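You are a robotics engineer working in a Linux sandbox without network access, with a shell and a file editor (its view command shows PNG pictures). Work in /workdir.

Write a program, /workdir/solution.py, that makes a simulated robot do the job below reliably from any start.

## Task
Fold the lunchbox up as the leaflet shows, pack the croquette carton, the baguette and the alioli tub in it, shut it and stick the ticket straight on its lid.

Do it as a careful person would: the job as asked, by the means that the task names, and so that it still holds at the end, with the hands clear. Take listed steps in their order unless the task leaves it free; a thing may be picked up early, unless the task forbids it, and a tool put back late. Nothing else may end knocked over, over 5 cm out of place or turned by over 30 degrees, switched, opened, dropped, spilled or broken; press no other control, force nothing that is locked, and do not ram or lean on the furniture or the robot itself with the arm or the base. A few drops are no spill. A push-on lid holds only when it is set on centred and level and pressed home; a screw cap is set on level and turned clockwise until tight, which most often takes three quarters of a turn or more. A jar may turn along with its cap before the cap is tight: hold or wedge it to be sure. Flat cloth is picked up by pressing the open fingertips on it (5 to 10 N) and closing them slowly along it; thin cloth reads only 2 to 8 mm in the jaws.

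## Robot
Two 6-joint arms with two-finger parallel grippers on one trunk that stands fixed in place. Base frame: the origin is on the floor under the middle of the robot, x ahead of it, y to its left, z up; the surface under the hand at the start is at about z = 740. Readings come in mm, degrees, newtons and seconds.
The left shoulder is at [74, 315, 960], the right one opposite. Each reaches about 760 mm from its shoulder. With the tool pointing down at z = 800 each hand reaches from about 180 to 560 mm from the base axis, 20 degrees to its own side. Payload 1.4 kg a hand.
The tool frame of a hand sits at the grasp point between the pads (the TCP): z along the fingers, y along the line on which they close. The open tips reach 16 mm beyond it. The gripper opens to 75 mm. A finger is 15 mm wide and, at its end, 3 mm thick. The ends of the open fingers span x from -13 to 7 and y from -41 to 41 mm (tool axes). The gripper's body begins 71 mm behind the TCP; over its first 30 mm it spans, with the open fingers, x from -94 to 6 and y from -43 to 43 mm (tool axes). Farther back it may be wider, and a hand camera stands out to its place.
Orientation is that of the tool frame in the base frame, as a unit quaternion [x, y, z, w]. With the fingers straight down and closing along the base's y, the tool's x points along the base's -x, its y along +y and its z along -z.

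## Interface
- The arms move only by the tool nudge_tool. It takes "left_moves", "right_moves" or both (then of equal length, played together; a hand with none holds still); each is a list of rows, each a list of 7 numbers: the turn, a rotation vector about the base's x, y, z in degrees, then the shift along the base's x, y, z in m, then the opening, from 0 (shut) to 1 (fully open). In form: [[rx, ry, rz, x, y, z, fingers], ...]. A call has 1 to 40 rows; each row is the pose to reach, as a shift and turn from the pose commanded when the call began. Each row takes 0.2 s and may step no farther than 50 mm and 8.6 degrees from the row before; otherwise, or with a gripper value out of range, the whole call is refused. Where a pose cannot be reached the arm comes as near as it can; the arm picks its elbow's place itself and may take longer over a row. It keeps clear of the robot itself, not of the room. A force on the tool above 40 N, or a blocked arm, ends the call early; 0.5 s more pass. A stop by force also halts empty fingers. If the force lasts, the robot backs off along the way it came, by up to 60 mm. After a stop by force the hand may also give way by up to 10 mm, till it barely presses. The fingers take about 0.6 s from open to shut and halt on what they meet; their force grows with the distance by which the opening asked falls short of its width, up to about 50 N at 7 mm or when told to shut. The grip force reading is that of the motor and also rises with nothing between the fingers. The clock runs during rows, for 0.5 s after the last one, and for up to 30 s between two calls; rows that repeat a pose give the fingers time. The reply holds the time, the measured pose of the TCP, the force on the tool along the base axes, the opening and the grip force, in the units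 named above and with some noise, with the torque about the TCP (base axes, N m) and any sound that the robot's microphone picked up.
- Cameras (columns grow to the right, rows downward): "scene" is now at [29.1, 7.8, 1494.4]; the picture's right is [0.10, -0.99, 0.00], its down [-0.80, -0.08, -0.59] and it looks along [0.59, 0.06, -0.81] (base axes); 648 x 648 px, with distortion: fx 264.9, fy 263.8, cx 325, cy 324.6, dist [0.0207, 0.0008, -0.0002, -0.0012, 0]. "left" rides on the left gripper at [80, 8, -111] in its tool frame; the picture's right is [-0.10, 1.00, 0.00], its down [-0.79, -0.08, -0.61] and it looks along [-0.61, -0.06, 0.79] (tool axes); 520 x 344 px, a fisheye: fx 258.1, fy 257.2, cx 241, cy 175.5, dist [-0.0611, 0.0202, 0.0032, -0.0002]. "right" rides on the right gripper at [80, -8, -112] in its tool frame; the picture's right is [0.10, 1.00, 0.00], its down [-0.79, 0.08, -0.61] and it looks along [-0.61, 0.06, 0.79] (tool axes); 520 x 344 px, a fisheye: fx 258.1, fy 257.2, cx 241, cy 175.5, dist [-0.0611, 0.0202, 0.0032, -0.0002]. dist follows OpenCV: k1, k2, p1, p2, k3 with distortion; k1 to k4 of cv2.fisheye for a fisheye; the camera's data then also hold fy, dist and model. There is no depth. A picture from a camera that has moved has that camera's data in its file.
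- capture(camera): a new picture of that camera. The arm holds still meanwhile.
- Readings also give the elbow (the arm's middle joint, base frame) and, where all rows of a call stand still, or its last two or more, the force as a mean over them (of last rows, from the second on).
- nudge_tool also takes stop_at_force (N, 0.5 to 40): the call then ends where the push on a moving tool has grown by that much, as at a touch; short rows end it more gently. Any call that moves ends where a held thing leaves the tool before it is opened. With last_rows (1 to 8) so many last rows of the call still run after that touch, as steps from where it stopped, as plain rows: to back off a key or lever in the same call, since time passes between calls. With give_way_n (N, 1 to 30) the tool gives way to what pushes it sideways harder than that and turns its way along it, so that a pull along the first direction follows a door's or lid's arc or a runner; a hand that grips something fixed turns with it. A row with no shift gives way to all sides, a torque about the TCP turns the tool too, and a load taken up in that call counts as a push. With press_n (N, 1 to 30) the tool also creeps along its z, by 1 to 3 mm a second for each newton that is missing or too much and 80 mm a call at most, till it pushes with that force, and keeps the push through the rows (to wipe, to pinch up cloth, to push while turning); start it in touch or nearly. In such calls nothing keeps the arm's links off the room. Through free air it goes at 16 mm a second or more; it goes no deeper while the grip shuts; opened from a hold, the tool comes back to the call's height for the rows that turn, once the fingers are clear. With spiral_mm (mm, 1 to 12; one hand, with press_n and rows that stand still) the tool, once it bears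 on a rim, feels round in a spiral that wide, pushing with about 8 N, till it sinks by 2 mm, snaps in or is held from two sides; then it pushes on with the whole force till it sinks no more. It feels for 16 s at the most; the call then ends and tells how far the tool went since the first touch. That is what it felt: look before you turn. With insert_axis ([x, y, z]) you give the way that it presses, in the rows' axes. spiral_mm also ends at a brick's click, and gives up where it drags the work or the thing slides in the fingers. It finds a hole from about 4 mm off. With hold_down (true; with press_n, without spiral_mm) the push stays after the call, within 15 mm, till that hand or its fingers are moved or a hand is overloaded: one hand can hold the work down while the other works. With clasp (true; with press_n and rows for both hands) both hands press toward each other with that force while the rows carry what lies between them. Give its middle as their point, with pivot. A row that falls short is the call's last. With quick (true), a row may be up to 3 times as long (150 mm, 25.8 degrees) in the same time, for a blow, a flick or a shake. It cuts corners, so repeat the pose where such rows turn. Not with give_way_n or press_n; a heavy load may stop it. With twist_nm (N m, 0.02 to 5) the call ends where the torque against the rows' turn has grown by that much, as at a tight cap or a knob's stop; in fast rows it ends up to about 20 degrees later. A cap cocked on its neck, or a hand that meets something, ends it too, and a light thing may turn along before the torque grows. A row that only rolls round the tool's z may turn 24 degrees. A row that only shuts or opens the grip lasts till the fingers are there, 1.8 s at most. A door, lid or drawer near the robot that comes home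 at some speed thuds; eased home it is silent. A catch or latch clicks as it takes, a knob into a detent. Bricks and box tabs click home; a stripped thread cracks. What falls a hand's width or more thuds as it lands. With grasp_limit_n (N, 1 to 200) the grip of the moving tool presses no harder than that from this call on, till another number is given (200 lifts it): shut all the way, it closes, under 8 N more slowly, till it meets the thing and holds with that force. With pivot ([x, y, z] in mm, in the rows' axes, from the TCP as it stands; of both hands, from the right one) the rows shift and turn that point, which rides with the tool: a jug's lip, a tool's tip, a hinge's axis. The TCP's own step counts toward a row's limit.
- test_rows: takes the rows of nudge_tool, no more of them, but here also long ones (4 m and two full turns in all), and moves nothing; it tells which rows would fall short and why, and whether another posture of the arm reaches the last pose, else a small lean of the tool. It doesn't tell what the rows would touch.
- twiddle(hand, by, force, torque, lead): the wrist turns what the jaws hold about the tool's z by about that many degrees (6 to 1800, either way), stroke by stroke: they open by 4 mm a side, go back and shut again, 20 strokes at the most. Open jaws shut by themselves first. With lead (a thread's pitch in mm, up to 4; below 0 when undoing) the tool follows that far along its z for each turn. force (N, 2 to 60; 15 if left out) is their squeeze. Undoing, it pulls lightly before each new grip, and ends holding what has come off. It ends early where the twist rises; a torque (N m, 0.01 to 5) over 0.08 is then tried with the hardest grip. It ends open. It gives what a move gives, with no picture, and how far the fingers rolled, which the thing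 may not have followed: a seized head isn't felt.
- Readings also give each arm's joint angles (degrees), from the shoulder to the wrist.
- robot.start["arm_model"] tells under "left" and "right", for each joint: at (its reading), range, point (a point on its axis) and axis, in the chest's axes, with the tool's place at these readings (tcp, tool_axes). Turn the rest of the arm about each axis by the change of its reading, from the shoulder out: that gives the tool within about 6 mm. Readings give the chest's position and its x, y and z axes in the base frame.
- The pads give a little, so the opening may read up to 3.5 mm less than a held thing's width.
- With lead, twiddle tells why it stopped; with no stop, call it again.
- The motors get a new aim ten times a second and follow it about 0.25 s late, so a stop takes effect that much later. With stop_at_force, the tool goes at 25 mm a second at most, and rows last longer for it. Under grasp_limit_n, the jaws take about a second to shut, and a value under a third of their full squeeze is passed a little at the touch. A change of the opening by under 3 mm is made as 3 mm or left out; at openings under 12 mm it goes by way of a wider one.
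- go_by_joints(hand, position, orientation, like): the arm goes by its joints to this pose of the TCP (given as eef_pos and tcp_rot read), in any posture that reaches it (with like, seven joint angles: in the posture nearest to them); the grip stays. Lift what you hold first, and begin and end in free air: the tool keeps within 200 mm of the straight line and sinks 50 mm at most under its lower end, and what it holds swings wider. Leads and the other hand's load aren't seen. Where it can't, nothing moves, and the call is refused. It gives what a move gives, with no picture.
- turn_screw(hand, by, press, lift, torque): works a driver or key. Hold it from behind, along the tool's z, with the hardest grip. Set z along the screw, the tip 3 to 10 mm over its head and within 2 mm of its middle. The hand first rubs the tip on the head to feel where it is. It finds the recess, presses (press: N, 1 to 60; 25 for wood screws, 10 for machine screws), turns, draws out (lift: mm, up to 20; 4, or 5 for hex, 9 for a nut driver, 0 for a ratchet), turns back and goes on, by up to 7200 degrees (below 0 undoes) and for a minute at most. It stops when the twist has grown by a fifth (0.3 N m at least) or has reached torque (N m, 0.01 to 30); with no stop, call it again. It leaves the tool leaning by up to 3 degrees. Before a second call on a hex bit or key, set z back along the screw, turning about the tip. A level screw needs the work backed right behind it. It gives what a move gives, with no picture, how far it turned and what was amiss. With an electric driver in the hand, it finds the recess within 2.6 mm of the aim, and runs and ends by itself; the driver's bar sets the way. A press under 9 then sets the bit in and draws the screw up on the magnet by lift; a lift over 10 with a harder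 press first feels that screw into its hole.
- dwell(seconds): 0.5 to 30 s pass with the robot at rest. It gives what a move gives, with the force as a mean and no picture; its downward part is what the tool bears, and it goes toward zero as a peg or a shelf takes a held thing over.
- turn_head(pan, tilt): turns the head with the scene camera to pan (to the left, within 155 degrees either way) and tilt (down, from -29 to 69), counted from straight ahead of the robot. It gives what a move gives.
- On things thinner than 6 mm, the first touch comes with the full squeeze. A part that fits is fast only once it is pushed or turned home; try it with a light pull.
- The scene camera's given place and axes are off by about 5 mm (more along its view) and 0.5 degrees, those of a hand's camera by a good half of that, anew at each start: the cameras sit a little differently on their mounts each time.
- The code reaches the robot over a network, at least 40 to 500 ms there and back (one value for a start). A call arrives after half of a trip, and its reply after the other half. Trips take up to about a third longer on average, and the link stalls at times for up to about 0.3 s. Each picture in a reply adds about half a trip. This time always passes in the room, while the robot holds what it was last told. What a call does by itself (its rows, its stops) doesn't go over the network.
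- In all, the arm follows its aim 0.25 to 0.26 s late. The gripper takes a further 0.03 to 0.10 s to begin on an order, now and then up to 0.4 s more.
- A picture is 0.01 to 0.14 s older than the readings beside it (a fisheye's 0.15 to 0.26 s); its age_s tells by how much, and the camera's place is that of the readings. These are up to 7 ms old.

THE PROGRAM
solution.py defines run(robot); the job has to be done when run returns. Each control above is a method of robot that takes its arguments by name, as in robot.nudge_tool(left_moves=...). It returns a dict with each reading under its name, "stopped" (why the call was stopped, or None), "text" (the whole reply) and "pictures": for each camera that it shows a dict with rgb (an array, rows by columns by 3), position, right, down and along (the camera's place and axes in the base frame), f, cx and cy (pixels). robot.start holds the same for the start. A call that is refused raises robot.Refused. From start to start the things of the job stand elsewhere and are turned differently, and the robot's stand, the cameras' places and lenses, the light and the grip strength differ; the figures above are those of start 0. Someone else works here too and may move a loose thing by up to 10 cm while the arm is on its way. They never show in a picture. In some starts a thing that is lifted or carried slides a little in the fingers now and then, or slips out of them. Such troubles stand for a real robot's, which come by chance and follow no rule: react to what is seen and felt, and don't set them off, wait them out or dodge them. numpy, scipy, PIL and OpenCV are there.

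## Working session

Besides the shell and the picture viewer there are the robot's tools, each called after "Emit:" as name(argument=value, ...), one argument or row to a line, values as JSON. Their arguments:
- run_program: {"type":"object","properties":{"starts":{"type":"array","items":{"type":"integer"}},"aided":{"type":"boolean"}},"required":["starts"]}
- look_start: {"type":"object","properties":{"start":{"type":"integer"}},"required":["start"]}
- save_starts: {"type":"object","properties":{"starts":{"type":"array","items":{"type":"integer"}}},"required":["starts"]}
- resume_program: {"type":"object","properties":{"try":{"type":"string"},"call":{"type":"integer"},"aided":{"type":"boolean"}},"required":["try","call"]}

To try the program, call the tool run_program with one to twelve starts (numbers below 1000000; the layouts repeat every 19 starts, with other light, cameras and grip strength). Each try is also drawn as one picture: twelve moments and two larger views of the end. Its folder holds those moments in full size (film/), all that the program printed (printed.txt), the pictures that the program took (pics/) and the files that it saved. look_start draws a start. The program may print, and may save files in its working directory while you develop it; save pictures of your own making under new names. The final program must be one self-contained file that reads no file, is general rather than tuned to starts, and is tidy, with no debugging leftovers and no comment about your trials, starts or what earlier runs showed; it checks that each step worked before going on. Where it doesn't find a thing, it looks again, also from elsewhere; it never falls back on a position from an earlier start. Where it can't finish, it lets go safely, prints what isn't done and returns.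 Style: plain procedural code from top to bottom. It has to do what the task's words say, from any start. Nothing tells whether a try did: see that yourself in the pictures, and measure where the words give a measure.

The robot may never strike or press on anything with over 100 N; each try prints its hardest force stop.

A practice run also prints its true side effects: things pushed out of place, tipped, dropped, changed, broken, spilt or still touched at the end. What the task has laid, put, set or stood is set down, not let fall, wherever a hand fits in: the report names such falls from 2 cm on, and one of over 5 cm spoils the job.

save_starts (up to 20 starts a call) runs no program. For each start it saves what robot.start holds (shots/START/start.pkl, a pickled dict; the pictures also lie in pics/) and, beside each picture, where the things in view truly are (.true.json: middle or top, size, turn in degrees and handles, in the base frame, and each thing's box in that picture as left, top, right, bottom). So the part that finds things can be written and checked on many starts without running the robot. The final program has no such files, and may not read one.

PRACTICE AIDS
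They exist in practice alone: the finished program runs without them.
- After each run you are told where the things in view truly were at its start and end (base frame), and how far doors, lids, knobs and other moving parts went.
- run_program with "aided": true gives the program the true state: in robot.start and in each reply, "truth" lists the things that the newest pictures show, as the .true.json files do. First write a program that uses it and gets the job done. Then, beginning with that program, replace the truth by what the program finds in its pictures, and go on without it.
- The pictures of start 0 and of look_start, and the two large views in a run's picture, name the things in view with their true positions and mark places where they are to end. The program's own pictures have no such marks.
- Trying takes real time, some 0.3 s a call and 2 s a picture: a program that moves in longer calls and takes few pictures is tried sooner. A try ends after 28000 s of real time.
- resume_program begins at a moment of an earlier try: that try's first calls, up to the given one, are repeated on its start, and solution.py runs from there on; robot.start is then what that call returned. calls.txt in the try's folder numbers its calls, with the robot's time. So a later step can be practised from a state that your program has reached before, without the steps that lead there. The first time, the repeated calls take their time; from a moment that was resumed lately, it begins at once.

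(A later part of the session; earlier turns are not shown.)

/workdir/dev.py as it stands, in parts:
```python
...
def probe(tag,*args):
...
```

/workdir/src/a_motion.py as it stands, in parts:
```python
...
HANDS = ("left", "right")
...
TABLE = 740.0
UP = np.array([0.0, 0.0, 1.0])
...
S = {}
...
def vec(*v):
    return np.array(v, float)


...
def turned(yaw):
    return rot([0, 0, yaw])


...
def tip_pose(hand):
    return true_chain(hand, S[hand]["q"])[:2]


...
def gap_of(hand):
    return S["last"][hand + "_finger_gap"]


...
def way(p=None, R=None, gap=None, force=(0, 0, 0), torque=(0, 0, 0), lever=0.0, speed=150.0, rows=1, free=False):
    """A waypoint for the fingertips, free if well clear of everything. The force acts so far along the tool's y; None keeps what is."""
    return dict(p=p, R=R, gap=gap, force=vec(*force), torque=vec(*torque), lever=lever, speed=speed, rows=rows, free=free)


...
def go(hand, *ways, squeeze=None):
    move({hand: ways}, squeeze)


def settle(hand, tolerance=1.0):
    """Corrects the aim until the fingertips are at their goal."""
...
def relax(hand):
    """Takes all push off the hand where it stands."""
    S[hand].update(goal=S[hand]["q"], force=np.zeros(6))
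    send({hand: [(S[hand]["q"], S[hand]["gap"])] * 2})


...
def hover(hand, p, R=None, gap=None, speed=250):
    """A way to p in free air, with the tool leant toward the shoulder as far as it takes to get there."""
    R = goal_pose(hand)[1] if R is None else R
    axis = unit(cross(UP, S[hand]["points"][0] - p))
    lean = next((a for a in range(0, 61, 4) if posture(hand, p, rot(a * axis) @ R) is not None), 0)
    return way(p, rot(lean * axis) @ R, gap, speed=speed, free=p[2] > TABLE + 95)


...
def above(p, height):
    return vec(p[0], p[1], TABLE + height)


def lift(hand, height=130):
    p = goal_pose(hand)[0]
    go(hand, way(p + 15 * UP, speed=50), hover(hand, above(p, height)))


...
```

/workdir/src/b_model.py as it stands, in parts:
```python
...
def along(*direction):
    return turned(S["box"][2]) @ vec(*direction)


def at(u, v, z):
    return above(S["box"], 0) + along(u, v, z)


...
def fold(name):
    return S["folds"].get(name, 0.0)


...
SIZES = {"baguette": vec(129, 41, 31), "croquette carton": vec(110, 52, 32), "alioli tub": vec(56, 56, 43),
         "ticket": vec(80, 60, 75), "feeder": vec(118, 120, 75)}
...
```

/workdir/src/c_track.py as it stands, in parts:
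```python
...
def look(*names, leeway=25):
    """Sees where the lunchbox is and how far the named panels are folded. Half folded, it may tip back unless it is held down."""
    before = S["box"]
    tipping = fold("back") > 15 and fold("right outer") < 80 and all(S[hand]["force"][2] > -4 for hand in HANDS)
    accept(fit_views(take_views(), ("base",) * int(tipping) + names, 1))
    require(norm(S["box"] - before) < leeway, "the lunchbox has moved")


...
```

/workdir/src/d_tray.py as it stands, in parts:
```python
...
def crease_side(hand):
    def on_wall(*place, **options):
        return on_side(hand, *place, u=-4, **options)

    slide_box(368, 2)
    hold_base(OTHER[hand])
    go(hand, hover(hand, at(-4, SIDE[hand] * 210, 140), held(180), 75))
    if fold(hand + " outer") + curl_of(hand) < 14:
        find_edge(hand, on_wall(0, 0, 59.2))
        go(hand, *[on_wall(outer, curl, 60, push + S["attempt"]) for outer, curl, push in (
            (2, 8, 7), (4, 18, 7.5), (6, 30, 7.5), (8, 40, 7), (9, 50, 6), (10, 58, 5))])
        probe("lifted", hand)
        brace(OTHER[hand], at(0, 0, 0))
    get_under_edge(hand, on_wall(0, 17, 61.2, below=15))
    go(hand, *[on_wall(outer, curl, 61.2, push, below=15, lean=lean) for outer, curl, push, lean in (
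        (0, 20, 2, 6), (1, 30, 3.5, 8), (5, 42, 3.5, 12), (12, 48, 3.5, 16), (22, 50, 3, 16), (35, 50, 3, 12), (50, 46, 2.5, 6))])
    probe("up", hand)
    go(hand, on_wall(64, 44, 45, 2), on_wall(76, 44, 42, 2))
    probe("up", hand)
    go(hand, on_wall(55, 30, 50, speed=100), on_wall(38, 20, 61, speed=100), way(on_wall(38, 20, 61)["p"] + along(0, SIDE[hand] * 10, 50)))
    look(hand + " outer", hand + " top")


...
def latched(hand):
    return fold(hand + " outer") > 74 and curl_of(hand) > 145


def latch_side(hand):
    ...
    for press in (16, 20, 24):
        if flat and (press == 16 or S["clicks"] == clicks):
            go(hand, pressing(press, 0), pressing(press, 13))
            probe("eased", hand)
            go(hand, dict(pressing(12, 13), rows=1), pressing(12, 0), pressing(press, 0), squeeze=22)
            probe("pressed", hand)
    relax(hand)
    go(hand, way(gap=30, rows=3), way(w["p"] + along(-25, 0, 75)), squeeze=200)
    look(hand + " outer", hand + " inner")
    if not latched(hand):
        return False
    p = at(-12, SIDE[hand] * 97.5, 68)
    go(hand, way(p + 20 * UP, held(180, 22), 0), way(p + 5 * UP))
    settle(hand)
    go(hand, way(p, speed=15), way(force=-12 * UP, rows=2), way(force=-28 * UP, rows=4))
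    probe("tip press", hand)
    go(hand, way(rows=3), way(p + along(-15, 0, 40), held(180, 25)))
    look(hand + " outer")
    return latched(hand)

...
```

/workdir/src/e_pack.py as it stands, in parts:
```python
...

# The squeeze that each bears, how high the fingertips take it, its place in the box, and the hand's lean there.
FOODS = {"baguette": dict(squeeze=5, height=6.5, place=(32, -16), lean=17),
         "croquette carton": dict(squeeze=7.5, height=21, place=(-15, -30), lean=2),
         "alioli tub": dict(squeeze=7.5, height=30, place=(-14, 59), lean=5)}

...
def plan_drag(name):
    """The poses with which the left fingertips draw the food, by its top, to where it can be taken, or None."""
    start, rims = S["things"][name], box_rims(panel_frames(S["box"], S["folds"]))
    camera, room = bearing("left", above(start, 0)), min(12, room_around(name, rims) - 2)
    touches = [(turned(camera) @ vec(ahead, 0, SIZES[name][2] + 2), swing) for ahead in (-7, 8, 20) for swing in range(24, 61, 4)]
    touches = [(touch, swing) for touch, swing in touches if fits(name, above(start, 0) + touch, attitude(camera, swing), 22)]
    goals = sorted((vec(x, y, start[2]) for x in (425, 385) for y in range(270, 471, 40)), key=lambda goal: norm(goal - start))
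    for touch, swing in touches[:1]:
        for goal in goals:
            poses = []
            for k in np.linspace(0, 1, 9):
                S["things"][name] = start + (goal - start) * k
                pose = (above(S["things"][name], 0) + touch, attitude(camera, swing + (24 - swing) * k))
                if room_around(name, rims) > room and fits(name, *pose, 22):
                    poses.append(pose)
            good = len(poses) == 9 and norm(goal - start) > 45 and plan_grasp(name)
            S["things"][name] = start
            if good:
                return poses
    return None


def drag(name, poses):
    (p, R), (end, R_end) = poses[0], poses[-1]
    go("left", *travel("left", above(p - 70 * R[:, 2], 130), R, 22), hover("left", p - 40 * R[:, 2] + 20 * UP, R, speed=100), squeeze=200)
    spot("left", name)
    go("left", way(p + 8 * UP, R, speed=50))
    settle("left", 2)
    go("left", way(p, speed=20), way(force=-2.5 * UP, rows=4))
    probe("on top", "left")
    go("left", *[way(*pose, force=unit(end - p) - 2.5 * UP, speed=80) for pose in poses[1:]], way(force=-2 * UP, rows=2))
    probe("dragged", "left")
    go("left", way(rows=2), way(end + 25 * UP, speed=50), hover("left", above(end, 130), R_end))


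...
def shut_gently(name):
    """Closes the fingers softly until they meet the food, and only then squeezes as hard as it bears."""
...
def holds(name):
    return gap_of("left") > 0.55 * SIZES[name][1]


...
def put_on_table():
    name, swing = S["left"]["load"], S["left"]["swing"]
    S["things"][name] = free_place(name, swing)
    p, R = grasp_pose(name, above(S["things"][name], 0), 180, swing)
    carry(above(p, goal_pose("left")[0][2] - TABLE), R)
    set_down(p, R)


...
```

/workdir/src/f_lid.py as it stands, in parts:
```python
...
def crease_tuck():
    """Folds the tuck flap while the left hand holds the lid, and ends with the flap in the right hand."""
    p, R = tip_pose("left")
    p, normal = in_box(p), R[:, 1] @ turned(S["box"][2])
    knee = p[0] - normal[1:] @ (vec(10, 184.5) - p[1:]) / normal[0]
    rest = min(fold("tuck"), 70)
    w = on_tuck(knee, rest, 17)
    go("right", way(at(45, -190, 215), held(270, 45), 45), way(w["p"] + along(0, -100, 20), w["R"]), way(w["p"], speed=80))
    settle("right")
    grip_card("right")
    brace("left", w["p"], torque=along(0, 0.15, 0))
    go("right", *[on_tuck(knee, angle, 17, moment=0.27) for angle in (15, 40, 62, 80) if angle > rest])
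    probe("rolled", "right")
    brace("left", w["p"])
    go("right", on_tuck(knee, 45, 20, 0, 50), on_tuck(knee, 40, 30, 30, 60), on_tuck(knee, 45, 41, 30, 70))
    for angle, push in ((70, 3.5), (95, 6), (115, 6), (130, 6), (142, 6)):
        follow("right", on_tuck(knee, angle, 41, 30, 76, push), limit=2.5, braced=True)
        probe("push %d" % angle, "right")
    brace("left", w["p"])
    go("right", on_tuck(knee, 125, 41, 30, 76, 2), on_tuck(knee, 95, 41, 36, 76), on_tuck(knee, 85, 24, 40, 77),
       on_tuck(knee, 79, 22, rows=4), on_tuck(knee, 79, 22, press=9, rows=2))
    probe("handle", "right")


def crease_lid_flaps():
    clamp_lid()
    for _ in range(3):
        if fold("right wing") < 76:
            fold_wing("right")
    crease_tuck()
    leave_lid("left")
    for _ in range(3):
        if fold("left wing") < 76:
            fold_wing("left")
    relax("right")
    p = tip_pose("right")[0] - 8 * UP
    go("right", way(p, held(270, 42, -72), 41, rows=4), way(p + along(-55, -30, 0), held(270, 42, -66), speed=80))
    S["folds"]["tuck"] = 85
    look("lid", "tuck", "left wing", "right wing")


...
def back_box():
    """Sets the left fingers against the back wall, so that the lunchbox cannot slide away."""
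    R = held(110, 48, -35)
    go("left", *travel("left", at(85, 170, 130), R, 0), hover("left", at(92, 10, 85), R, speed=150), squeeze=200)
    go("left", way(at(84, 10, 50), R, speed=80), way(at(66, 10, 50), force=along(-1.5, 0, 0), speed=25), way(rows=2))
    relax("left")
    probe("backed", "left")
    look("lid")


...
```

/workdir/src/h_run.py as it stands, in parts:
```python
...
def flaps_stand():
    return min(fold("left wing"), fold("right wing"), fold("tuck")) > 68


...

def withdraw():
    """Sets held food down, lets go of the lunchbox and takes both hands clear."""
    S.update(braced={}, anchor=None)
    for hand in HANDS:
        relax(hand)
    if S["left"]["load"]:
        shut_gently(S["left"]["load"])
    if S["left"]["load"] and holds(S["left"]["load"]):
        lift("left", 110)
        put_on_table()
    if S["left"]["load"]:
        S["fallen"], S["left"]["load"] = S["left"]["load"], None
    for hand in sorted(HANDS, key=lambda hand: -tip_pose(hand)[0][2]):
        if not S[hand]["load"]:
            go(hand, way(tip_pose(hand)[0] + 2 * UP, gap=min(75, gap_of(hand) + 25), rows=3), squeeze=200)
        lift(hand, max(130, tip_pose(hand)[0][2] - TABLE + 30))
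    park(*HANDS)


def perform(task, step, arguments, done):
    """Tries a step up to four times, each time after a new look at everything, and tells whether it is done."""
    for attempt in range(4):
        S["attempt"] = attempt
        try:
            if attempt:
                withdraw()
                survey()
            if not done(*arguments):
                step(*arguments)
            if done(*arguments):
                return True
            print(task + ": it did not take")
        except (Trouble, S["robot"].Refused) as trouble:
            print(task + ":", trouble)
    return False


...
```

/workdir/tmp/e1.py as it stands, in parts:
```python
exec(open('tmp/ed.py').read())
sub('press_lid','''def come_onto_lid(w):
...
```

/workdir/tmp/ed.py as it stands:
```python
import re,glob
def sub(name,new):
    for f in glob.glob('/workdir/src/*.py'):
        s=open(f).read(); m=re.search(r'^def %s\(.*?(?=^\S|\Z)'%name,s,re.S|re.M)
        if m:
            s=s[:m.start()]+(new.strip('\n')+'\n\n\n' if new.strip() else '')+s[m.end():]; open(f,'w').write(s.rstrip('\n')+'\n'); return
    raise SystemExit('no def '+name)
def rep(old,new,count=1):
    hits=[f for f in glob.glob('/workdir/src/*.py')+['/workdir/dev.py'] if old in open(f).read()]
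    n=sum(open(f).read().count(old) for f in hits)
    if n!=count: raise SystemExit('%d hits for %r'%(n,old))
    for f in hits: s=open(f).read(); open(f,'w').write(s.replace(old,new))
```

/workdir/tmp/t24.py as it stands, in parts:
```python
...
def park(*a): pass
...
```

View /workdir/tmp/a.png

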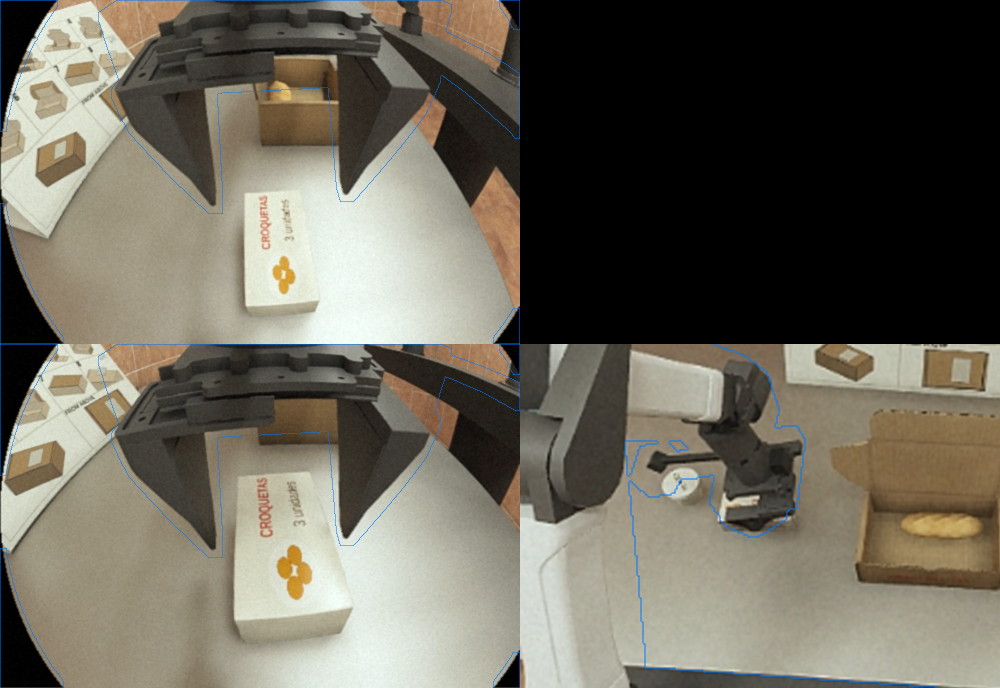

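```bash
cd /workdir && cat > tmp/e2.py <<'EOF'
exec(open('tmp/ed.py').read())
rep('''# The squeeze that each bears, how high the fingertips take it, its place in the box, and the hand's lean there.
FOODS = {"baguette": dict(squeeze=5, height=6.5, place=(32, -16), lean=17),
         "croquette carton": dict(squeeze=7.5, height=21, place=(-15, -30), lean=2),
         "alioli tub": dict(squeeze=7.5, height=30, place=(-14, 59), lean=5)}''',
'''# The squeeze that each bears, how high the fingertips take it, its place in the box, the hand's lean there,
# and how far beyond its middle the fingertips may lie on it to draw it nearer.
FOODS = {"baguette": dict(squeeze=5, height=6.5, place=(32, -16), lean=17, beyond=(28, 20)),
         "croquette carton": dict(squeeze=7.5, height=21, place=(-15, -30), lean=2, beyond=(7, -8, -20)),
         "alioli tub": dict(squeeze=7.5, height=30, place=(-14, 59), lean=5, beyond=(7, -8, -20))}''')
rep('''    touches = [(turned(camera) @ vec(ahead, 0, SIZES[name][2] + 2), swing) for ahead in (-7, 8, 20) for swing in range(24, 61, 4)]''',
'''    touches = [(turned(camera) @ vec(-far, 0, SIZES[name][2] + 2 - max(0, far - 14)), swing)
               for far in FOODS[name]["beyond"] for swing in range(24, 61, 4)]''')
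rep('''    go("left", way(p + 8 * UP, R, speed=50))
    settle("left", 2)''','''    go("left", way(above(p, SIZES[name][2] + 10), R, speed=50))
    settle("left", 2)''')
rep('''hover("left", p - 40 * R[:, 2] + 20 * UP, R, speed=100), squeeze=200)''','''hover("left", p - 40 * R[:, 2] + 25 * UP, R, speed=100), squeeze=200)''')
sub('withdraw','''def withdraw():
    """Sets held food down, lets go of the lunchbox and takes both hands clear."""
    S.update(braced={}, anchor=None)
    food, S["left"]["load"] = S["left"]["load"], None
    for hand in HANDS:
        relax(hand)
    if food:
        shut_gently(food)
        if holds(food):
            S["left"]["load"] = food
            lift("left", 110)
            put_on_table()
        else:
            S["fallen"] = food
    for hand in sorted(HANDS, key=lambda hand: -tip_pose(hand)[0][2]):
        if not S[hand]["load"]:
            go(hand, way(tip_pose(hand)[0] + 2 * UP, gap=min(75, gap_of(hand) + 25), rows=3), squeeze=200)
        lift(hand, max(130, tip_pose(hand)[0][2] - TABLE + 30))
    park(*HANDS)
''')
rep('''up to four times, each time after a new look at everything, and tells whether it is done."""
    for attempt in range(4):''','''up to eight times, each time after a new look at everything, and tells whether it is done."""
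    for attempt in range(8):''')
rep('push + S["attempt"])','push + S["attempt"] % 4)')
rep('''    look(hand + " outer", hand + " inner")
    if not latched(hand):
        return False
''','''    clicked = S["clicks"] >= clicks + 2
    look(hand + " outer", *[hand + " inner"] * int(not clicked))
    if clicked or not latched(hand):
        return latched(hand)
''')
rep('((70, 3.5), (95, 6), (115, 6), (130, 6), (142, 6))','((70, 3.5), (95, 6), (115, 6), (132, 6))')
rep('S["folds"]["tuck"] = 85','S["folds"]["tuck"] = 79')
rep('''    return min(fold("left wing"), fold("right wing"), fold("tuck")) > 68''','''    return min(fold("left wing"), fold("right wing")) > 70 and fold("tuck") > 58''')
rep('''way(at(66, 10, 50), force=along(-1.5, 0, 0), speed=25), way(rows=2))
    relax("left")
    probe("backed", "left")
    look("lid")
''','''way(at(67, 10, 50), speed=25))
    settle("left")
    probe("backed", "left")
''')
EOF
python3 tmp/e2.py; python3 tmp/lg.py '098_start*' 17 60 'push 130|push 142|handle' | cut -c1-110 | awk '/push 130/{a=$NF} /push 142/{b=$NF} /handle/{print a,b,$NF}' | tr '\n' ';'; python3 tmp/lg.py '098_start*' 19 60 'backed|lid 59|lid 70' | sed 's/r[0-9]F[^|]*|//' | cut -c1-110 | paste - - - - | cut -c1-230; python3 mk.py --first 14 --run 098_start105 --trouble 4
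```

```text
tuck134 tuck148 tuck81;tuck132 tuck149 tuck81;tuck132 tuck146 tuck80;tuck139 tuck154 tuck82;tuck137 tuck150 tuck80;tuck142 tuck150 tuck81;tuck137 tuck152 tuck82;tuck134 tuck149 tuck82;tuck134 tuck150 tuck81;tuck134 tuck146 tuck81;## 098_start100	## 098_start101	backed #904 l [65,12,48]e[0,0,0]  [-2,1,0] LI86 LT93 LW88 lid43 RI87 RW88 tuck77	lid 59 #920 r [-26,-6,94]e[0,-1,-1]  [-1,1,0] lid60 tuck117
lid 70 #922 r [-36,-3,86]e[2,2,1]  [-8,3,1] lid65 tuck128	## 098_start102	backed #894 l [66,12,48]e[2,0,0]  [-4,0,0] LI86 LT93 LW88 lid42 RI86 RT93 RW88 tuck77	lid 59 #906 r [-25,-3,96]e[1,2,0]  [0,1,0] lid57 tuck116
lid 70 #908 r [-37,-5,85]e[2,0,0]  [-6,-1,0] lid67 tuck123	## 098_start103	backed #909 l [65,13,47]e[0,0,0]  [-4,0,0] LI86 LT93 LW88 lid42 RI87 RW88 tuck76	lid 59 #924 r [-24,-6,97]e[3,-1,1]  lid58 tuck116
lid 70 #928 r [-37,-4,86]e[1,1,0]  [-7,0,0] lid66 tuck124	## 098_start104	backed #767 l [66,13,47]e[2,1,0]  [-2,0,0] LI86 LT93 LW88 lid46 RW88 tuck75	lid 59 #782 r [-23,-5,95]e[3,0,-1]  [-1,0,1] lid58 tuck121
lid 70 #784 r [-36,-5,84]e[3,0,-1]  [-6,-1,1] lid67 tuck126	!! shut the lid: it did not take	## 098_start105	## 098_start106
backed #879 l [64,12,48]e[0,0,0]  [-2,1,0] LI86 LT93 LW88 lid45 RI86 RT93 RW88 tuck78	lid 59 #894 r [-25,-5,94]e[2,0,-1]  [-2,1,0] lid59 tuck119	lid 70 #896 r [-37,-4,86]e[2,1,0]  [-8,0,0] lid66 tuck125	## 098_start107
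backed #897 l [63,12,48]e[0,0,0]  [-3,0,1] LI86 LT94 LW88 lid44 RI86 RT93 RW88 tuck78	lid 59 #913 r [-25,-6,95]e[1,-1,-1]  [-1,0,1] lid59 tuck118	lid 70 #915 r [-37,-5,84]e[1,0,-1]  [-6,-1,0] lid68 tuck122	## 098_start108
backed #908 l [64,12,48]e[0,0,0]  [-3,1,1] LI86 LT93 LW88 lid43 RW88 tuck79	lid 59 #924 r [-27,-6,95]e[-1,-1,-1]  [-1,1,0] lid60 tuck116	lid 70 #926 r [-36,-4,85]e[2,1,0]  [-6,2,0] lid67 tuck125	## 098_start109
backed #763 l [62,11,48]e[0,0,0]  [-5,0,1] LI87 LW88 lid42 RI86 RT93 RW88 tuck78	lid 59 #779 r [-26,-7,94]e[0,-2,-2]  [-2,-1,0] lid59 tuck117	lid 70 #781 r [-38,-5,85]e[1,0,0]  [-7,-1,0] lid67 tuck122	## 098_start110
backed #810 l [66,10,48]e[1,0,0]  [-3,-1,0] LI86 LT94 LW88 lid45 RI86 RT93 RW88 tuck79	lid 59 #825 r [-26,-4,94]e[0,1,-1]  [-1,0,-1] lid59 tuck116	lid 70 #827 r [-37,-4,86]e[1,0,1]  [-7,-1,-1] lid66 tuck123	## 098_start111
backed #802 l [65,12,45]e[0,0,0]  [-3,-1,1] LI86 LT94 LW88 lid43 RI87 RW88 tuck77	lid 59 #818 r [-25,-6,94]e[1,-1,-1]  [0,-1,0] lid60 tuck115	lid 70 #820 r [-36,-3,85]e[2,2,0]  [-6,-1,0] lid67 tuck123	
resume 098_start105 call 474
```

Emit:
resume_program(
  try="098_start105",
  call=474,
  aided=true,
)

```text
start 105: the program ran to its end; ended at 1194 s after 394 calls; force stops 0; side effects: none; picture: runs/099_start105/film.png
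truly, at the start (base frame, mm): lunchbox middle [305.0, 19.0, 741.0], turned -100.0 degrees; croquette carton middle [444.0, 442.0, 756.0], turned -89.0 degrees; lunchbox inside top [309.0, 18.0, 743.0], turned -100.0 degrees; baguette middle [527.0, 272.0, 755.0], turned -91.0 degrees; alioli tub middle [591.0, 484.0, 762.0], turned 149.0 degrees; ticket middle [360.0, -396.0, 815.0], turned -82.0 degrees; lunchbox right outer wall middle [281.0, -114.0, 741.0], turned to 0.0 degrees (shut 90.0, open 0.0); lunchbox right front ear middle [192.0, -90.0, 741.0], turned to -0.0 degrees (shut 90.0, open 0.0); lunchbox right wall top middle [275.0, -148.0, 741.0], turned to 0.0 degrees (shut 90.0, open 0.0); lunchbox front wall middle [213.0, 35.0, 741.0], turned to 0.0 degrees (shut 90.0, open 0.0); lunchbox right back ear middle [373.0, -123.0, 741.0], turned to 0.0 degrees (shut 90.0, open 0.0); lunchbox right inner wall middle [269.0, -182.0, 741.0], turned to 0.0 degrees (shut 90.0, open 0.0); lunchbox back wall middle [396.0, 3.0, 741.0], turned to -0.0 degrees (shut 90.0, open 0.0); lunchbox right lid wing middle [467.0, -127.0, 741.0], turned to 0.0 degrees (shut 90.0, open 0.0); lunchbox left outer wall middle [328.0, 152.0, 741.0], turned to 0.0 degrees (shut 90.0, open 0.0); lunchbox lid middle [486.0, -13.0, 741.0], turned to -0.0 degrees (shut 90.0, open 0.0)
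truly, at the end (base frame, mm): ticket middle [406.0, -29.0, 804.0], turned -89.0 degrees; label feeder middle [403.0, -391.0, 777.0], turned -82.0 degrees; lunchbox right wall top middle [404.0, -109.0, 804.0], turned to 90.9 degrees (shut 90.0, open 0.0); lunchbox left wall top middle [398.0, 91.0, 804.0], turned to 93.5 degrees (shut 90.0, open 0.0); lunchbox right outer wall middle [404.0, -112.0, 773.0], turned to 89.6 degrees (shut 90.0, open 0.0); lunchbox left outer wall middle [398.0, 95.0, 773.0], turned to 89.6 degrees (shut 90.0, open 0.0); lunchbox right inner wall middle [404.0, -105.0, 773.0], turned to 88.5 degrees (shut 90.0, open 0.0); lunchbox right lid wing middle [404.0, -101.0, 779.0], turned to 89.0 degrees (shut 90.0, open 0.0); lunchbox left inner wall middle [398.0, 87.0, 773.0], turned to 85.8 degrees (shut 90.0, open 0.0); lunchbox left lid wing middle [398.0, 83.0, 779.0], turned to 89.0 degrees (shut 90.0, open 0.0)
truly, parts that move: lunchbox right outer wall turns from 90 (shut) to 0 (open) degrees: 0 at the start, 0 to 90.4 on the way, 89.6 at the end; lunchbox right front ear turns from 90 (shut) to 0 (open) degrees: -0 at the start, -0 to 172 on the way, 89.5 at the end; lunchbox right wall top turns from 90 (shut) to 0 (open) degrees: 0 at the start, 0 to 99.7 on the way, 90.9 at the end; lunchbox front wall turns from 90 (shut) to 0 (open) degrees: 0 at the start, 0 to 127.5 on the way, 89.3 at the end; lunchbox right back ear turns from 90 (shut) to 0 (open) degrees: 0 at the start, 0 to 172 on the way, 89.6 at the end; lunchbox right inner wall turns from 90 (shut) to 0 (open) degrees: 0 at the start, 0 to 109.3 on the way, 88.5 at the end; lunchbox back wall turns from 90 (shut) to 0 (open) degrees: -0 at the start, -0 to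 91.2 on the way, 91.1 at the end; lunchbox right lid wing turns from 90 (shut) to 0 (open) degrees: 0 at the start, 0 to 152.2 on the way, 89 at the end
#481 pack the baguette: the baguette has moved
```

```bash
cd /workdir; python3 tmp/lg.py '099_start105' 14 22 'things|on top|gripped|dragged|down' | cut -c1-150;  python3 tmp/lg.py '099_start105' 17,18,19,20 40 'push 1|handle|lid |press|backed|look|dab' | cut -c1-150
```

```text
## 099_start105
things e0 #477 s1.52 s1.10 s1.09 bag[527,276,-92] err[-2,-1,-1] z15 t0 cro[446,447,-90] err[-1,0,-1] z16 t0 ali[592,488,0] err[-2,-1,0] z22 t0
!! pack the baguette: the baguette has moved
things e3 #497 s1.45 s1.10 s1.09 bag[596,326,86] err[-2,-1,-3] z15 t0 cro[446,447,-90] err[-1,0,-1] z16 t0 ali[592,488,0] err[-2,-1,0] z22 t0
on top #506 l [221,327,11]e[-8,0,-8] r2F[1,0,1] g 22.1 | LI86 LT94
dragged #507 l [41,274,7]e[-16,1,-12] r4F[-1,0,-1] g 22.1 |
things e5 #510 s1.65 s1.10 s1.09 bag[411,300,69] err[-1,-2,-1] z15 t0 cro[446,447,-90] err[-1,0,-1] z16 t0 ali[592,488,0] err[-2,-1,0] z22 t0
gripped #528 l [16,305,8]e[0,0,0] r0F[-1,0,-1] g 37.5 6.6 |
down #544 l [31,-17,13]e[-1,0,0] r0F[-2,2,0] g 37.5 |
## 099_start105
look e26 #664 [397,-2,0] q0.93 | ERR [0,0,0] LI87 LT93 RI87 RT93
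look e27 #702 [399,-4,0] moved [2,-2,0] q0.89 | ERR [1,0,0] lid2 RW83
push 115 #716 r [19,7,151]e[0,-3,-2] r1F[-2,0,6] g 30.6 | [0,2,0] tuck115 RI. RT. lid.
push 132 #718 r [28,5,139]e[2,-5,-3] r1F[-4,0,4] g 30.4 | [-1,0,1] tuck139
handle #719 r [31,13,181]e[-8,3,-7] r2F[-2,0,8] g 2.1 | [1,1,2] tuck81
look e28 #749 [400,-2,2] moved [1,2,2] q0.89 | ERR [0,1,0] LW83 RI87 RT93
look e29 #755 [400,-2,2] q0.91 | ERR [0,1,0] tuck73
===== 18 crease the lid #755
lid 12 #761 r [54,3,180]e[-1,3,-1] r1F[1,-1,7] g 0.0 | [0,-1,0] lid6 tuck77 RI. RT.
lid 25 #763 r [31,1,175]e[2,1,3] r1F[1,2,4] g 0.0 | [0,-1,0] lid16 tuck72
lid 40 #765 r [7,2,166]e[4,2,10] r2F[0,-1,6] g 0.0 | [0,-1,0] lid28
lid 60 #768 r [-32,-6,110]e[-7,-6,-14] r3F[1,0,4] g 0.0 | [11,0,1] LW88 lid66 RW88 LI.
lid 81 #771 r [-40,-6,79]e[-1,-6,-6] r2F[0,0,4] g 0.0 | [11,0,1] lid83 LW.
look e30 #776 [411,-1,3] moved [11,1,2] q0.87 | ERR [0,0,0] left wing-4 right wing-5 LI87 LW84 lid50 RI87 RT93 RW83
===== 19 shut the lid #776
backed #780 l [67,11,50]e[0,1,0] r0F[-3,2,1] g 0.0 | LW88 lid47 RW88 RI. RT.
lid 51 #789 r [-23,-5,113]e[2,0,4] r1F[-3,-2,0] g 56.4 l [67,10,50]e[0,0,0] r0F[0,1,0] g 0.0 | [1,0,0] tuck101
lid 54 #790 r [-23,-5,104]e[1,0,1] r0F[-1,0,2] g 49.5 l [66,10,51]e[-1,0,1] r0F[0,2,0] g 0.0 | lid54 tuck112
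lid 59 #791 r [-26,-5,94]e[0,0,-2] r1F[1,0,1] g 48.8 l [66,10,51]e[-1,0,1] r0F[3,0,-2] g 0.0 | lid61
lid 64 #792 r [-30,-3,89]e[1,2,-2] r1F[1,1,1] g 46.0 l [66,10,51]e[-1,0,1] r1F[1,1,-1] g 0.0 | lid64 tuck115
lid 70 #793 r [-34,-3,88]e[4,2,2] r1F[2,1,0] g 39.3 l [66,10,51]e[-1,0,1] r1F[-1,0,0] g 0.0 | [-3,0,0] tuck121
lid 73 #796 r [-63,-6,82]e[-4,0,0] r1F[1,0,2] g 66.2 | [-8,-2,-2] lid70 tuck103
lid 81 #798 r [-67,-6,66]e[-5,-1,-4] r1F[1,2,3] g 66.2 | [-8,-2,-2] lid82 tuck97
lid 89 #800 r [-66,-7,59]e[-2,-2,2] r1F[-2,-2,3] g 66.0 | [-8,-2,-2] lid87 tuck93
pressed #801 r [-73,-8,48]e[-9,-3,-7] r2F[0,0,15] g 66.5 | [-8,-2,-2] lid91 tuck88
look e31 #809 [404,-3,2] moved [-7,-1,-1] q0.95 | ERR [0,1,0] right wing-6 left wing-5 LW84 RI87 RT93 RW83
look e34 #830 [403,-3,2] q0.90 lid88
dab #844 l [20,-18,66]e[-2,2,-1] r1F[0,0,10] g 18.4 | LW89 lid91 RW. RI. RT.
dab #848 l [0,-19,65]e[-2,1,-1] r1F[1,0,12] g 18.4 |
dab #850 l [-20,-18,65]e[-2,2,-2] r1F[1,-1,10] g 18.4 |
dab #852 l [-26,-17,64]e[-2,3,-2] r1F[2,-1,10] g 18.4 |
look e36 #860 [403,-3,2] q0.95 LW84 RI87 RT93 RW83
```

```bash
cd /workdir && python3 - <<'EOF'
exec(open('tmp/ed.py').read())
rep('max(0, far - 14)','max(0, far - 20)')
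EOF
rm data/r/098_10[0348].pkl; python3 mk.py --cheat look,survey,things,spot && OMP_NUM_THREADS=1 python3 tmp/mock.py 9 | tail -2; python3 mk.py
```

```text
#1826 the left side sprang open
9 2543.000000000022
```

Emit:
run_program(
  starts=[112,113,114,115,116,117,118,119,120,121,122,123],
  aided=true,
)

```text
start 112: the program ran to its end; ended at 1426 s after 909 calls; force stops 1, the hardest at 52 N; side effects: none; picture: runs/100_start112/film.png
truly, at the start (base frame, mm): lunchbox middle [341.0, 74.0, 741.0], turned -118.0 degrees; croquette carton middle [577.0, 290.0, 756.0], turned 157.0 degrees; lunchbox inside top [344.0, 72.0, 743.0], turned -118.0 degrees; baguette middle [318.0, 436.0, 755.0], turned 63.0 degrees; alioli tub middle [279.0, 295.0, 762.0], turned 89.0 degrees; ticket middle [442.0, -407.0, 815.0], turned -53.0 degrees; lunchbox right outer wall middle [277.0, -45.0, 741.0], turned to 0.0 degrees (shut 90.0, open 0.0); lunchbox right wall top middle [260.0, -75.0, 741.0], turned to 0.0 degrees (shut 90.0, open 0.0); lunchbox right inner wall middle [244.0, -106.0, 741.0], turned to 0.0 degrees (shut 90.0, open 0.0); lunchbox right front ear middle [200.0, 5.0, 741.0], turned to -0.0 degrees (shut 90.0, open 0.0); lunchbox right back ear middle [361.0, -81.0, 741.0], turned to 0.0 degrees (shut 90.0, open 0.0); lunchbox left front ear middle [320.0, 230.0, 741.0], turned to -0.0 degrees (shut 90.0, open 0.0); lunchbox front wall middle [259.0, 118.0, 741.0], turned to 0.0 degrees (shut 90.0, open 0.0); lunchbox back wall middle [423.0, 30.0, 741.0], turned to -0.0 degrees (shut 90.0, open 0.0); lunchbox left outer wall middle [404.0, 193.0, 741.0], turned to 0.0 degrees (shut 90.0, open 0.0); lunchbox left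 wall top middle [421.0, 224.0, 741.0], turned to 0.0 degrees (shut 90.0, open 0.0)
truly, at the end (base frame, mm): ticket middle [403.0, -20.0, 805.0], turned -87.0 degrees; label feeder middle [476.0, -382.0, 777.0], turned -53.0 degrees; lunchbox left wall top middle [393.0, 103.0, 805.0], turned to 90.2 degrees (shut 90.0, open 0.0); lunchbox right wall top middle [399.0, -97.0, 805.0], turned to 90.4 degrees (shut 90.0, open 0.0); lunchbox left outer wall middle [393.0, 106.0, 773.0], turned to 89.6 degrees (shut 90.0, open 0.0); lunchbox right outer wall middle [399.0, -101.0, 773.0], turned to 89.6 degrees (shut 90.0, open 0.0); lunchbox left inner wall middle [393.0, 99.0, 773.0], turned to 89.1 degrees (shut 90.0, open 0.0); lunchbox right inner wall middle [399.0, -93.0, 773.0], turned to 89.0 degrees (shut 90.0, open 0.0); lunchbox left lid wing middle [394.0, 95.0, 779.0], turned to 89.1 degrees (shut 90.0, open 0.0)
truly, parts that move: lunchbox right outer wall turns from 90 (shut) to 0 (open) degrees: 0 at the start, 0 to 90.4 on the way, 89.6 at the end; lunchbox right wall top turns from 90 (shut) to 0 (open) degrees: 0 at the start, 0 to 98.9 on the way, 90.4 at the end; lunchbox right inner wall turns from 90 (shut) to 0 (open) degrees: 0 at the start, 0 to 105.3 on the way, 89 at the end; lunchbox right front ear turns from 90 (shut) to 0 (open) degrees: -0 at the start, -0 to 172 on the way, 89.5 at the end; lunchbox right back ear turns from 90 (shut) to 0 (open) degrees: 0 at the start, 0 to 172 on the way, 89.7 at the end; lunchbox left front ear turns from 90 (shut) to 0 (open) degrees: -0 at the start, -0 to 172 on the way, 89.5 at the end; lunchbox front wall turns from 90 (shut) to 0 (open) degrees: 0 at the start, 0 to 124.1 on the way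, 89.4 at the end; lunchbox back wall turns from 90 (shut) to 0 (open) degrees: -0 at the start, -0 to 91.2 on the way, 91 at the end

start 113: the program ran to its end; ended at 1367 s after 1002 calls; force stops 0; side effects: none; picture: runs/100_start113/film.png
truly, at the start (base frame, mm): lunchbox middle [356.0, -50.0, 741.0], turned -95.0 degrees; croquette carton middle [543.0, 220.0, 756.0], turned -140.0 degrees; lunchbox inside top [360.0, -51.0, 743.0], turned -95.0 degrees; baguette middle [365.0, 292.0, 755.0], turned 95.0 degrees; alioli tub middle [737.0, 324.0, 762.0], turned 120.0 degrees; ticket middle [438.0, -430.0, 815.0], turned -116.0 degrees; lunchbox right front ear middle [254.0, -170.0, 741.0], turned to -0.0 degrees (shut 90.0, open 0.0); lunchbox right outer wall middle [345.0, -185.0, 741.0], turned to 0.0 degrees (shut 90.0, open 0.0); lunchbox right wall top middle [342.0, -220.0, 741.0], turned to 0.0 degrees (shut 90.0, open 0.0); lunchbox front wall middle [264.0, -43.0, 741.0], turned to 0.0 degrees (shut 90.0, open 0.0); lunchbox right inner wall middle [339.0, -254.0, 741.0], turned to 0.0 degrees (shut 90.0, open 0.0); lunchbox right back ear middle [437.0, -185.0, 741.0], turned to 0.0 degrees (shut 90.0, open 0.0); lunchbox back wall middle [449.0, -58.0, 741.0], turned to -0.0 degrees (shut 90.0, open 0.0); lunchbox left front ear middle [276.0, 84.0, 741.0], turned to -0.0 degrees (shut 90.0, open 0.0); lunchbox left outer wall middle [368.0, 84.0, 741.0], turned to 0.0 degrees (shut 90.0, open 0.0); lunchbox right lid wing middle [531.0, -181.0, 741.0], turned to 0.0 degrees (shut 90.0, open 0.0)
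truly, at the end (base frame, mm): ticket middle [397.0, -14.0, 804.0], turned -88.0 degrees; label feeder middle [477.0, -448.0, 777.0], turned -116.0 degrees; lunchbox left wall top middle [392.0, 109.0, 805.0], turned to 89.3 degrees (shut 90.0, open 0.0); lunchbox right wall top middle [399.0, -91.0, 805.0], turned to 89.6 degrees (shut 90.0, open 0.0); lunchbox left outer wall middle [392.0, 113.0, 773.0], turned to 89.6 degrees (shut 90.0, open 0.0); lunchbox right outer wall middle [399.0, -94.0, 773.0], turned to 89.6 degrees (shut 90.0, open 0.0); lunchbox left inner wall middle [392.0, 106.0, 774.0], turned to 90.0 degrees (shut 90.0, open 0.0); lunchbox right inner wall middle [399.0, -87.0, 774.0], turned to 89.7 degrees (shut 90.0, open 0.0)
truly, parts that move: lunchbox right front ear turns from 90 (shut) to 0 (open) degrees: -0 at the start, -0 to 172 on the way, 89.5 at the end; lunchbox right outer wall turns from 90 (shut) to 0 (open) degrees: 0 at the start, 0 to 90.4 on the way, 89.6 at the end; lunchbox right wall top turns from 90 (shut) to 0 (open) degrees: 0 at the start, 0 to 99.1 on the way, 89.6 at the end; lunchbox front wall turns from 90 (shut) to 0 (open) degrees: 0 at the start, 0 to 126.1 on the way, 89.2 at the end; lunchbox right inner wall turns from 90 (shut) to 0 (open) degrees: 0 at the start, -0.1 to 109.8 on the way, 89.7 at the end; lunchbox right back ear turns from 90 (shut) to 0 (open) degrees: 0 at the start, 0 to 172 on the way, 89.5 at the end; lunchbox back wall turns from 90 (shut) to 0 (open) degrees: -0 at the start, -0 to 91.2 on the way, 91.2 at the end; lunchbox left front ear turns from 90 (shut) to 0 (open) degrees: -0 at the start, -0 to 172 on the way, 89.5 at the end
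#671 pack the alioli tub: the alioli tub has moved
#923 shut the lid: it did not take

start 114: the program ran to its end; ended at 980 s after 700 calls; force stops 1, the hardest at 61 N; side effects: order roll was dropped, not set down; baguette was let fall 7 cm into its place; picture: runs/100_start114/film.png
truly, at the start (base frame, mm): lunchbox middle [313.0, 19.0, 741.0], turned -72.0 degrees; croquette carton middle [469.0, 294.0, 756.0], turned 56.0 degrees; lunchbox inside top [317.0, 20.0, 743.0], turned -72.0 degrees; baguette middle [677.0, 387.0, 755.0], turned -51.0 degrees; alioli tub middle [497.0, 415.0, 762.0], turned 90.0 degrees; ticket middle [498.0, -266.0, 815.0], turned -70.0 degrees; lunchbox front wall middle [225.0, -10.0, 741.0], turned to 0.0 degrees (shut 90.0, open 0.0); lunchbox right front ear middle [266.0, -131.0, 741.0], turned to -0.0 degrees (shut 90.0, open 0.0); lunchbox right outer wall middle [356.0, -109.0, 741.0], turned to 0.0 degrees (shut 90.0, open 0.0); lunchbox right wall top middle [367.0, -142.0, 741.0], turned to 0.0 degrees (shut 90.0, open 0.0); lunchbox back wall middle [401.0, 48.0, 741.0], turned to -0.0 degrees (shut 90.0, open 0.0); lunchbox right back ear middle [440.0, -73.0, 741.0], turned to 0.0 degrees (shut 90.0, open 0.0); lunchbox left front ear middle [186.0, 111.0, 741.0], turned to -0.0 degrees (shut 90.0, open 0.0); lunchbox right inner wall middle [378.0, -175.0, 741.0], turned to 0.0 degrees (shut 90.0, open 0.0); lunchbox left outer wall middle [270.0, 147.0, 741.0], turned to 0.0 degrees (shut 90.0, open 0.0); lunchbox left wall top middle [259.0, 180.0, 741.0], turned to 0.0 degrees (shut 90.0, open 0.0)
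truly, at the end (base frame, mm): lunchbox middle [397.0, 1.0, 741.0], turned -92.0 degrees; croquette carton middle [348.0, 492.0, 756.0], turned 0.0 degrees; lunchbox inside top [401.0, 1.0, 743.0], turned -92.0 degrees; baguette middle [439.0, 29.0, 764.0], turned -104.0 degrees; alioli tub middle [496.0, 494.0, 762.0], turned 76.0 degrees; ticket middle [498.0, -266.0, 815.0], turned -70.0 degrees; lunchbox left lid wing middle [465.0, 114.0, 865.0], turned to 0.0 degrees (shut 90.0, open 0.0); lunchbox right lid wing middle [456.0, -117.0, 865.0], turned to 0.0 degrees (shut 90.0, open 0.0); lunchbox left wall top middle [401.0, 101.0, 804.0], turned to 91.5 degrees (shut 90.0, open 0.0); label feeder middle [539.0, -251.0, 777.0], turned -70.0 degrees; lunchbox right wall top middle [393.0, -99.0, 804.0], turned to 90.8 degrees (shut 90.0, open 0.0); lunchbox left outer wall middle [401.0, 104.0, 773.0], turned to 89.6 degrees (shut 90.0, open 0.0); lunchbox left inner wall middle [401.0, 97.0, 773.0], turned to 87.9 degrees (shut 90.0, open 0.0); lunchbox right outer wall middle [393.0, -103.0, 773.0], turned to 89.6 degrees (shut 90.0, open 0.0); lunchbox right inner wall middle [393.0, -96.0, 773.0], turned to 88.6 degrees (shut 90.0, open 0.0)
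truly, parts that move: lunchbox front wall turns from 90 (shut) to 0 (open) degrees: 0 at the start, 0 to 124.8 on the way, 89.2 at the end; lunchbox right front ear turns from 90 (shut) to 0 (open) degrees: -0 at the start, -0 to 172 on the way, 89.5 at the end; lunchbox right outer wall turns from 90 (shut) to 0 (open) degrees: 0 at the start, 0 to 90.4 on the way, 89.6 at the end; lunchbox right wall top turns from 90 (shut) to 0 (open) degrees: 0 at the start, 0 to 99.6 on the way, 90.8 at the end; lunchbox back wall turns from 90 (shut) to 0 (open) degrees: -0 at the start, -0 to 89.3 on the way, 89.2 at the end; lunchbox right back ear turns from 90 (shut) to 0 (open) degrees: 0 at the start, 0 to 172 on the way, 89.6 at the end; lunchbox left front ear turns from 90 (shut) to 0 (open) degrees: -0 at the start, -0 to 172 on the way, 89.5 at the end; lunchbox right inner wall turns from 90 (shut) to 0 (open) degrees: 0 at the start, 0 to 99.1 on the way, 88.6 at the end
#578 pack the baguette: something slipped out of the fingers
#597 pack the baguette: the baguette fell into the box, and the fingers do not fit beside it
#613 pack the baguette: the baguette fell into the box, and the fingers do not fit beside it
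#629 pack the baguette: the baguette fell into the box, and the fingers do not fit beside it
#645 pack the baguette: the baguette fell into the box, and the fingers do not fit beside it
#661 pack the baguette: the baguette fell into the box, and the fingers do not fit beside it
#677 pack the baguette: the baguette fell into the box, and the fingers do not fit beside it
#693 pack the baguette: the baguette fell into the box, and the fingers do not fit beside it
#693 Not done: pack the baguette, pack the croquette carton, pack the alioli tub, fold the lid's flaps, crease the lid, shut the lid, stick the ticket on, press the lid home

start 115: the program ran to its end; ended at 1458 s after 980 calls; force stops 3, the hardest at 56 N; side effects: none; picture: runs/100_start115/film.png
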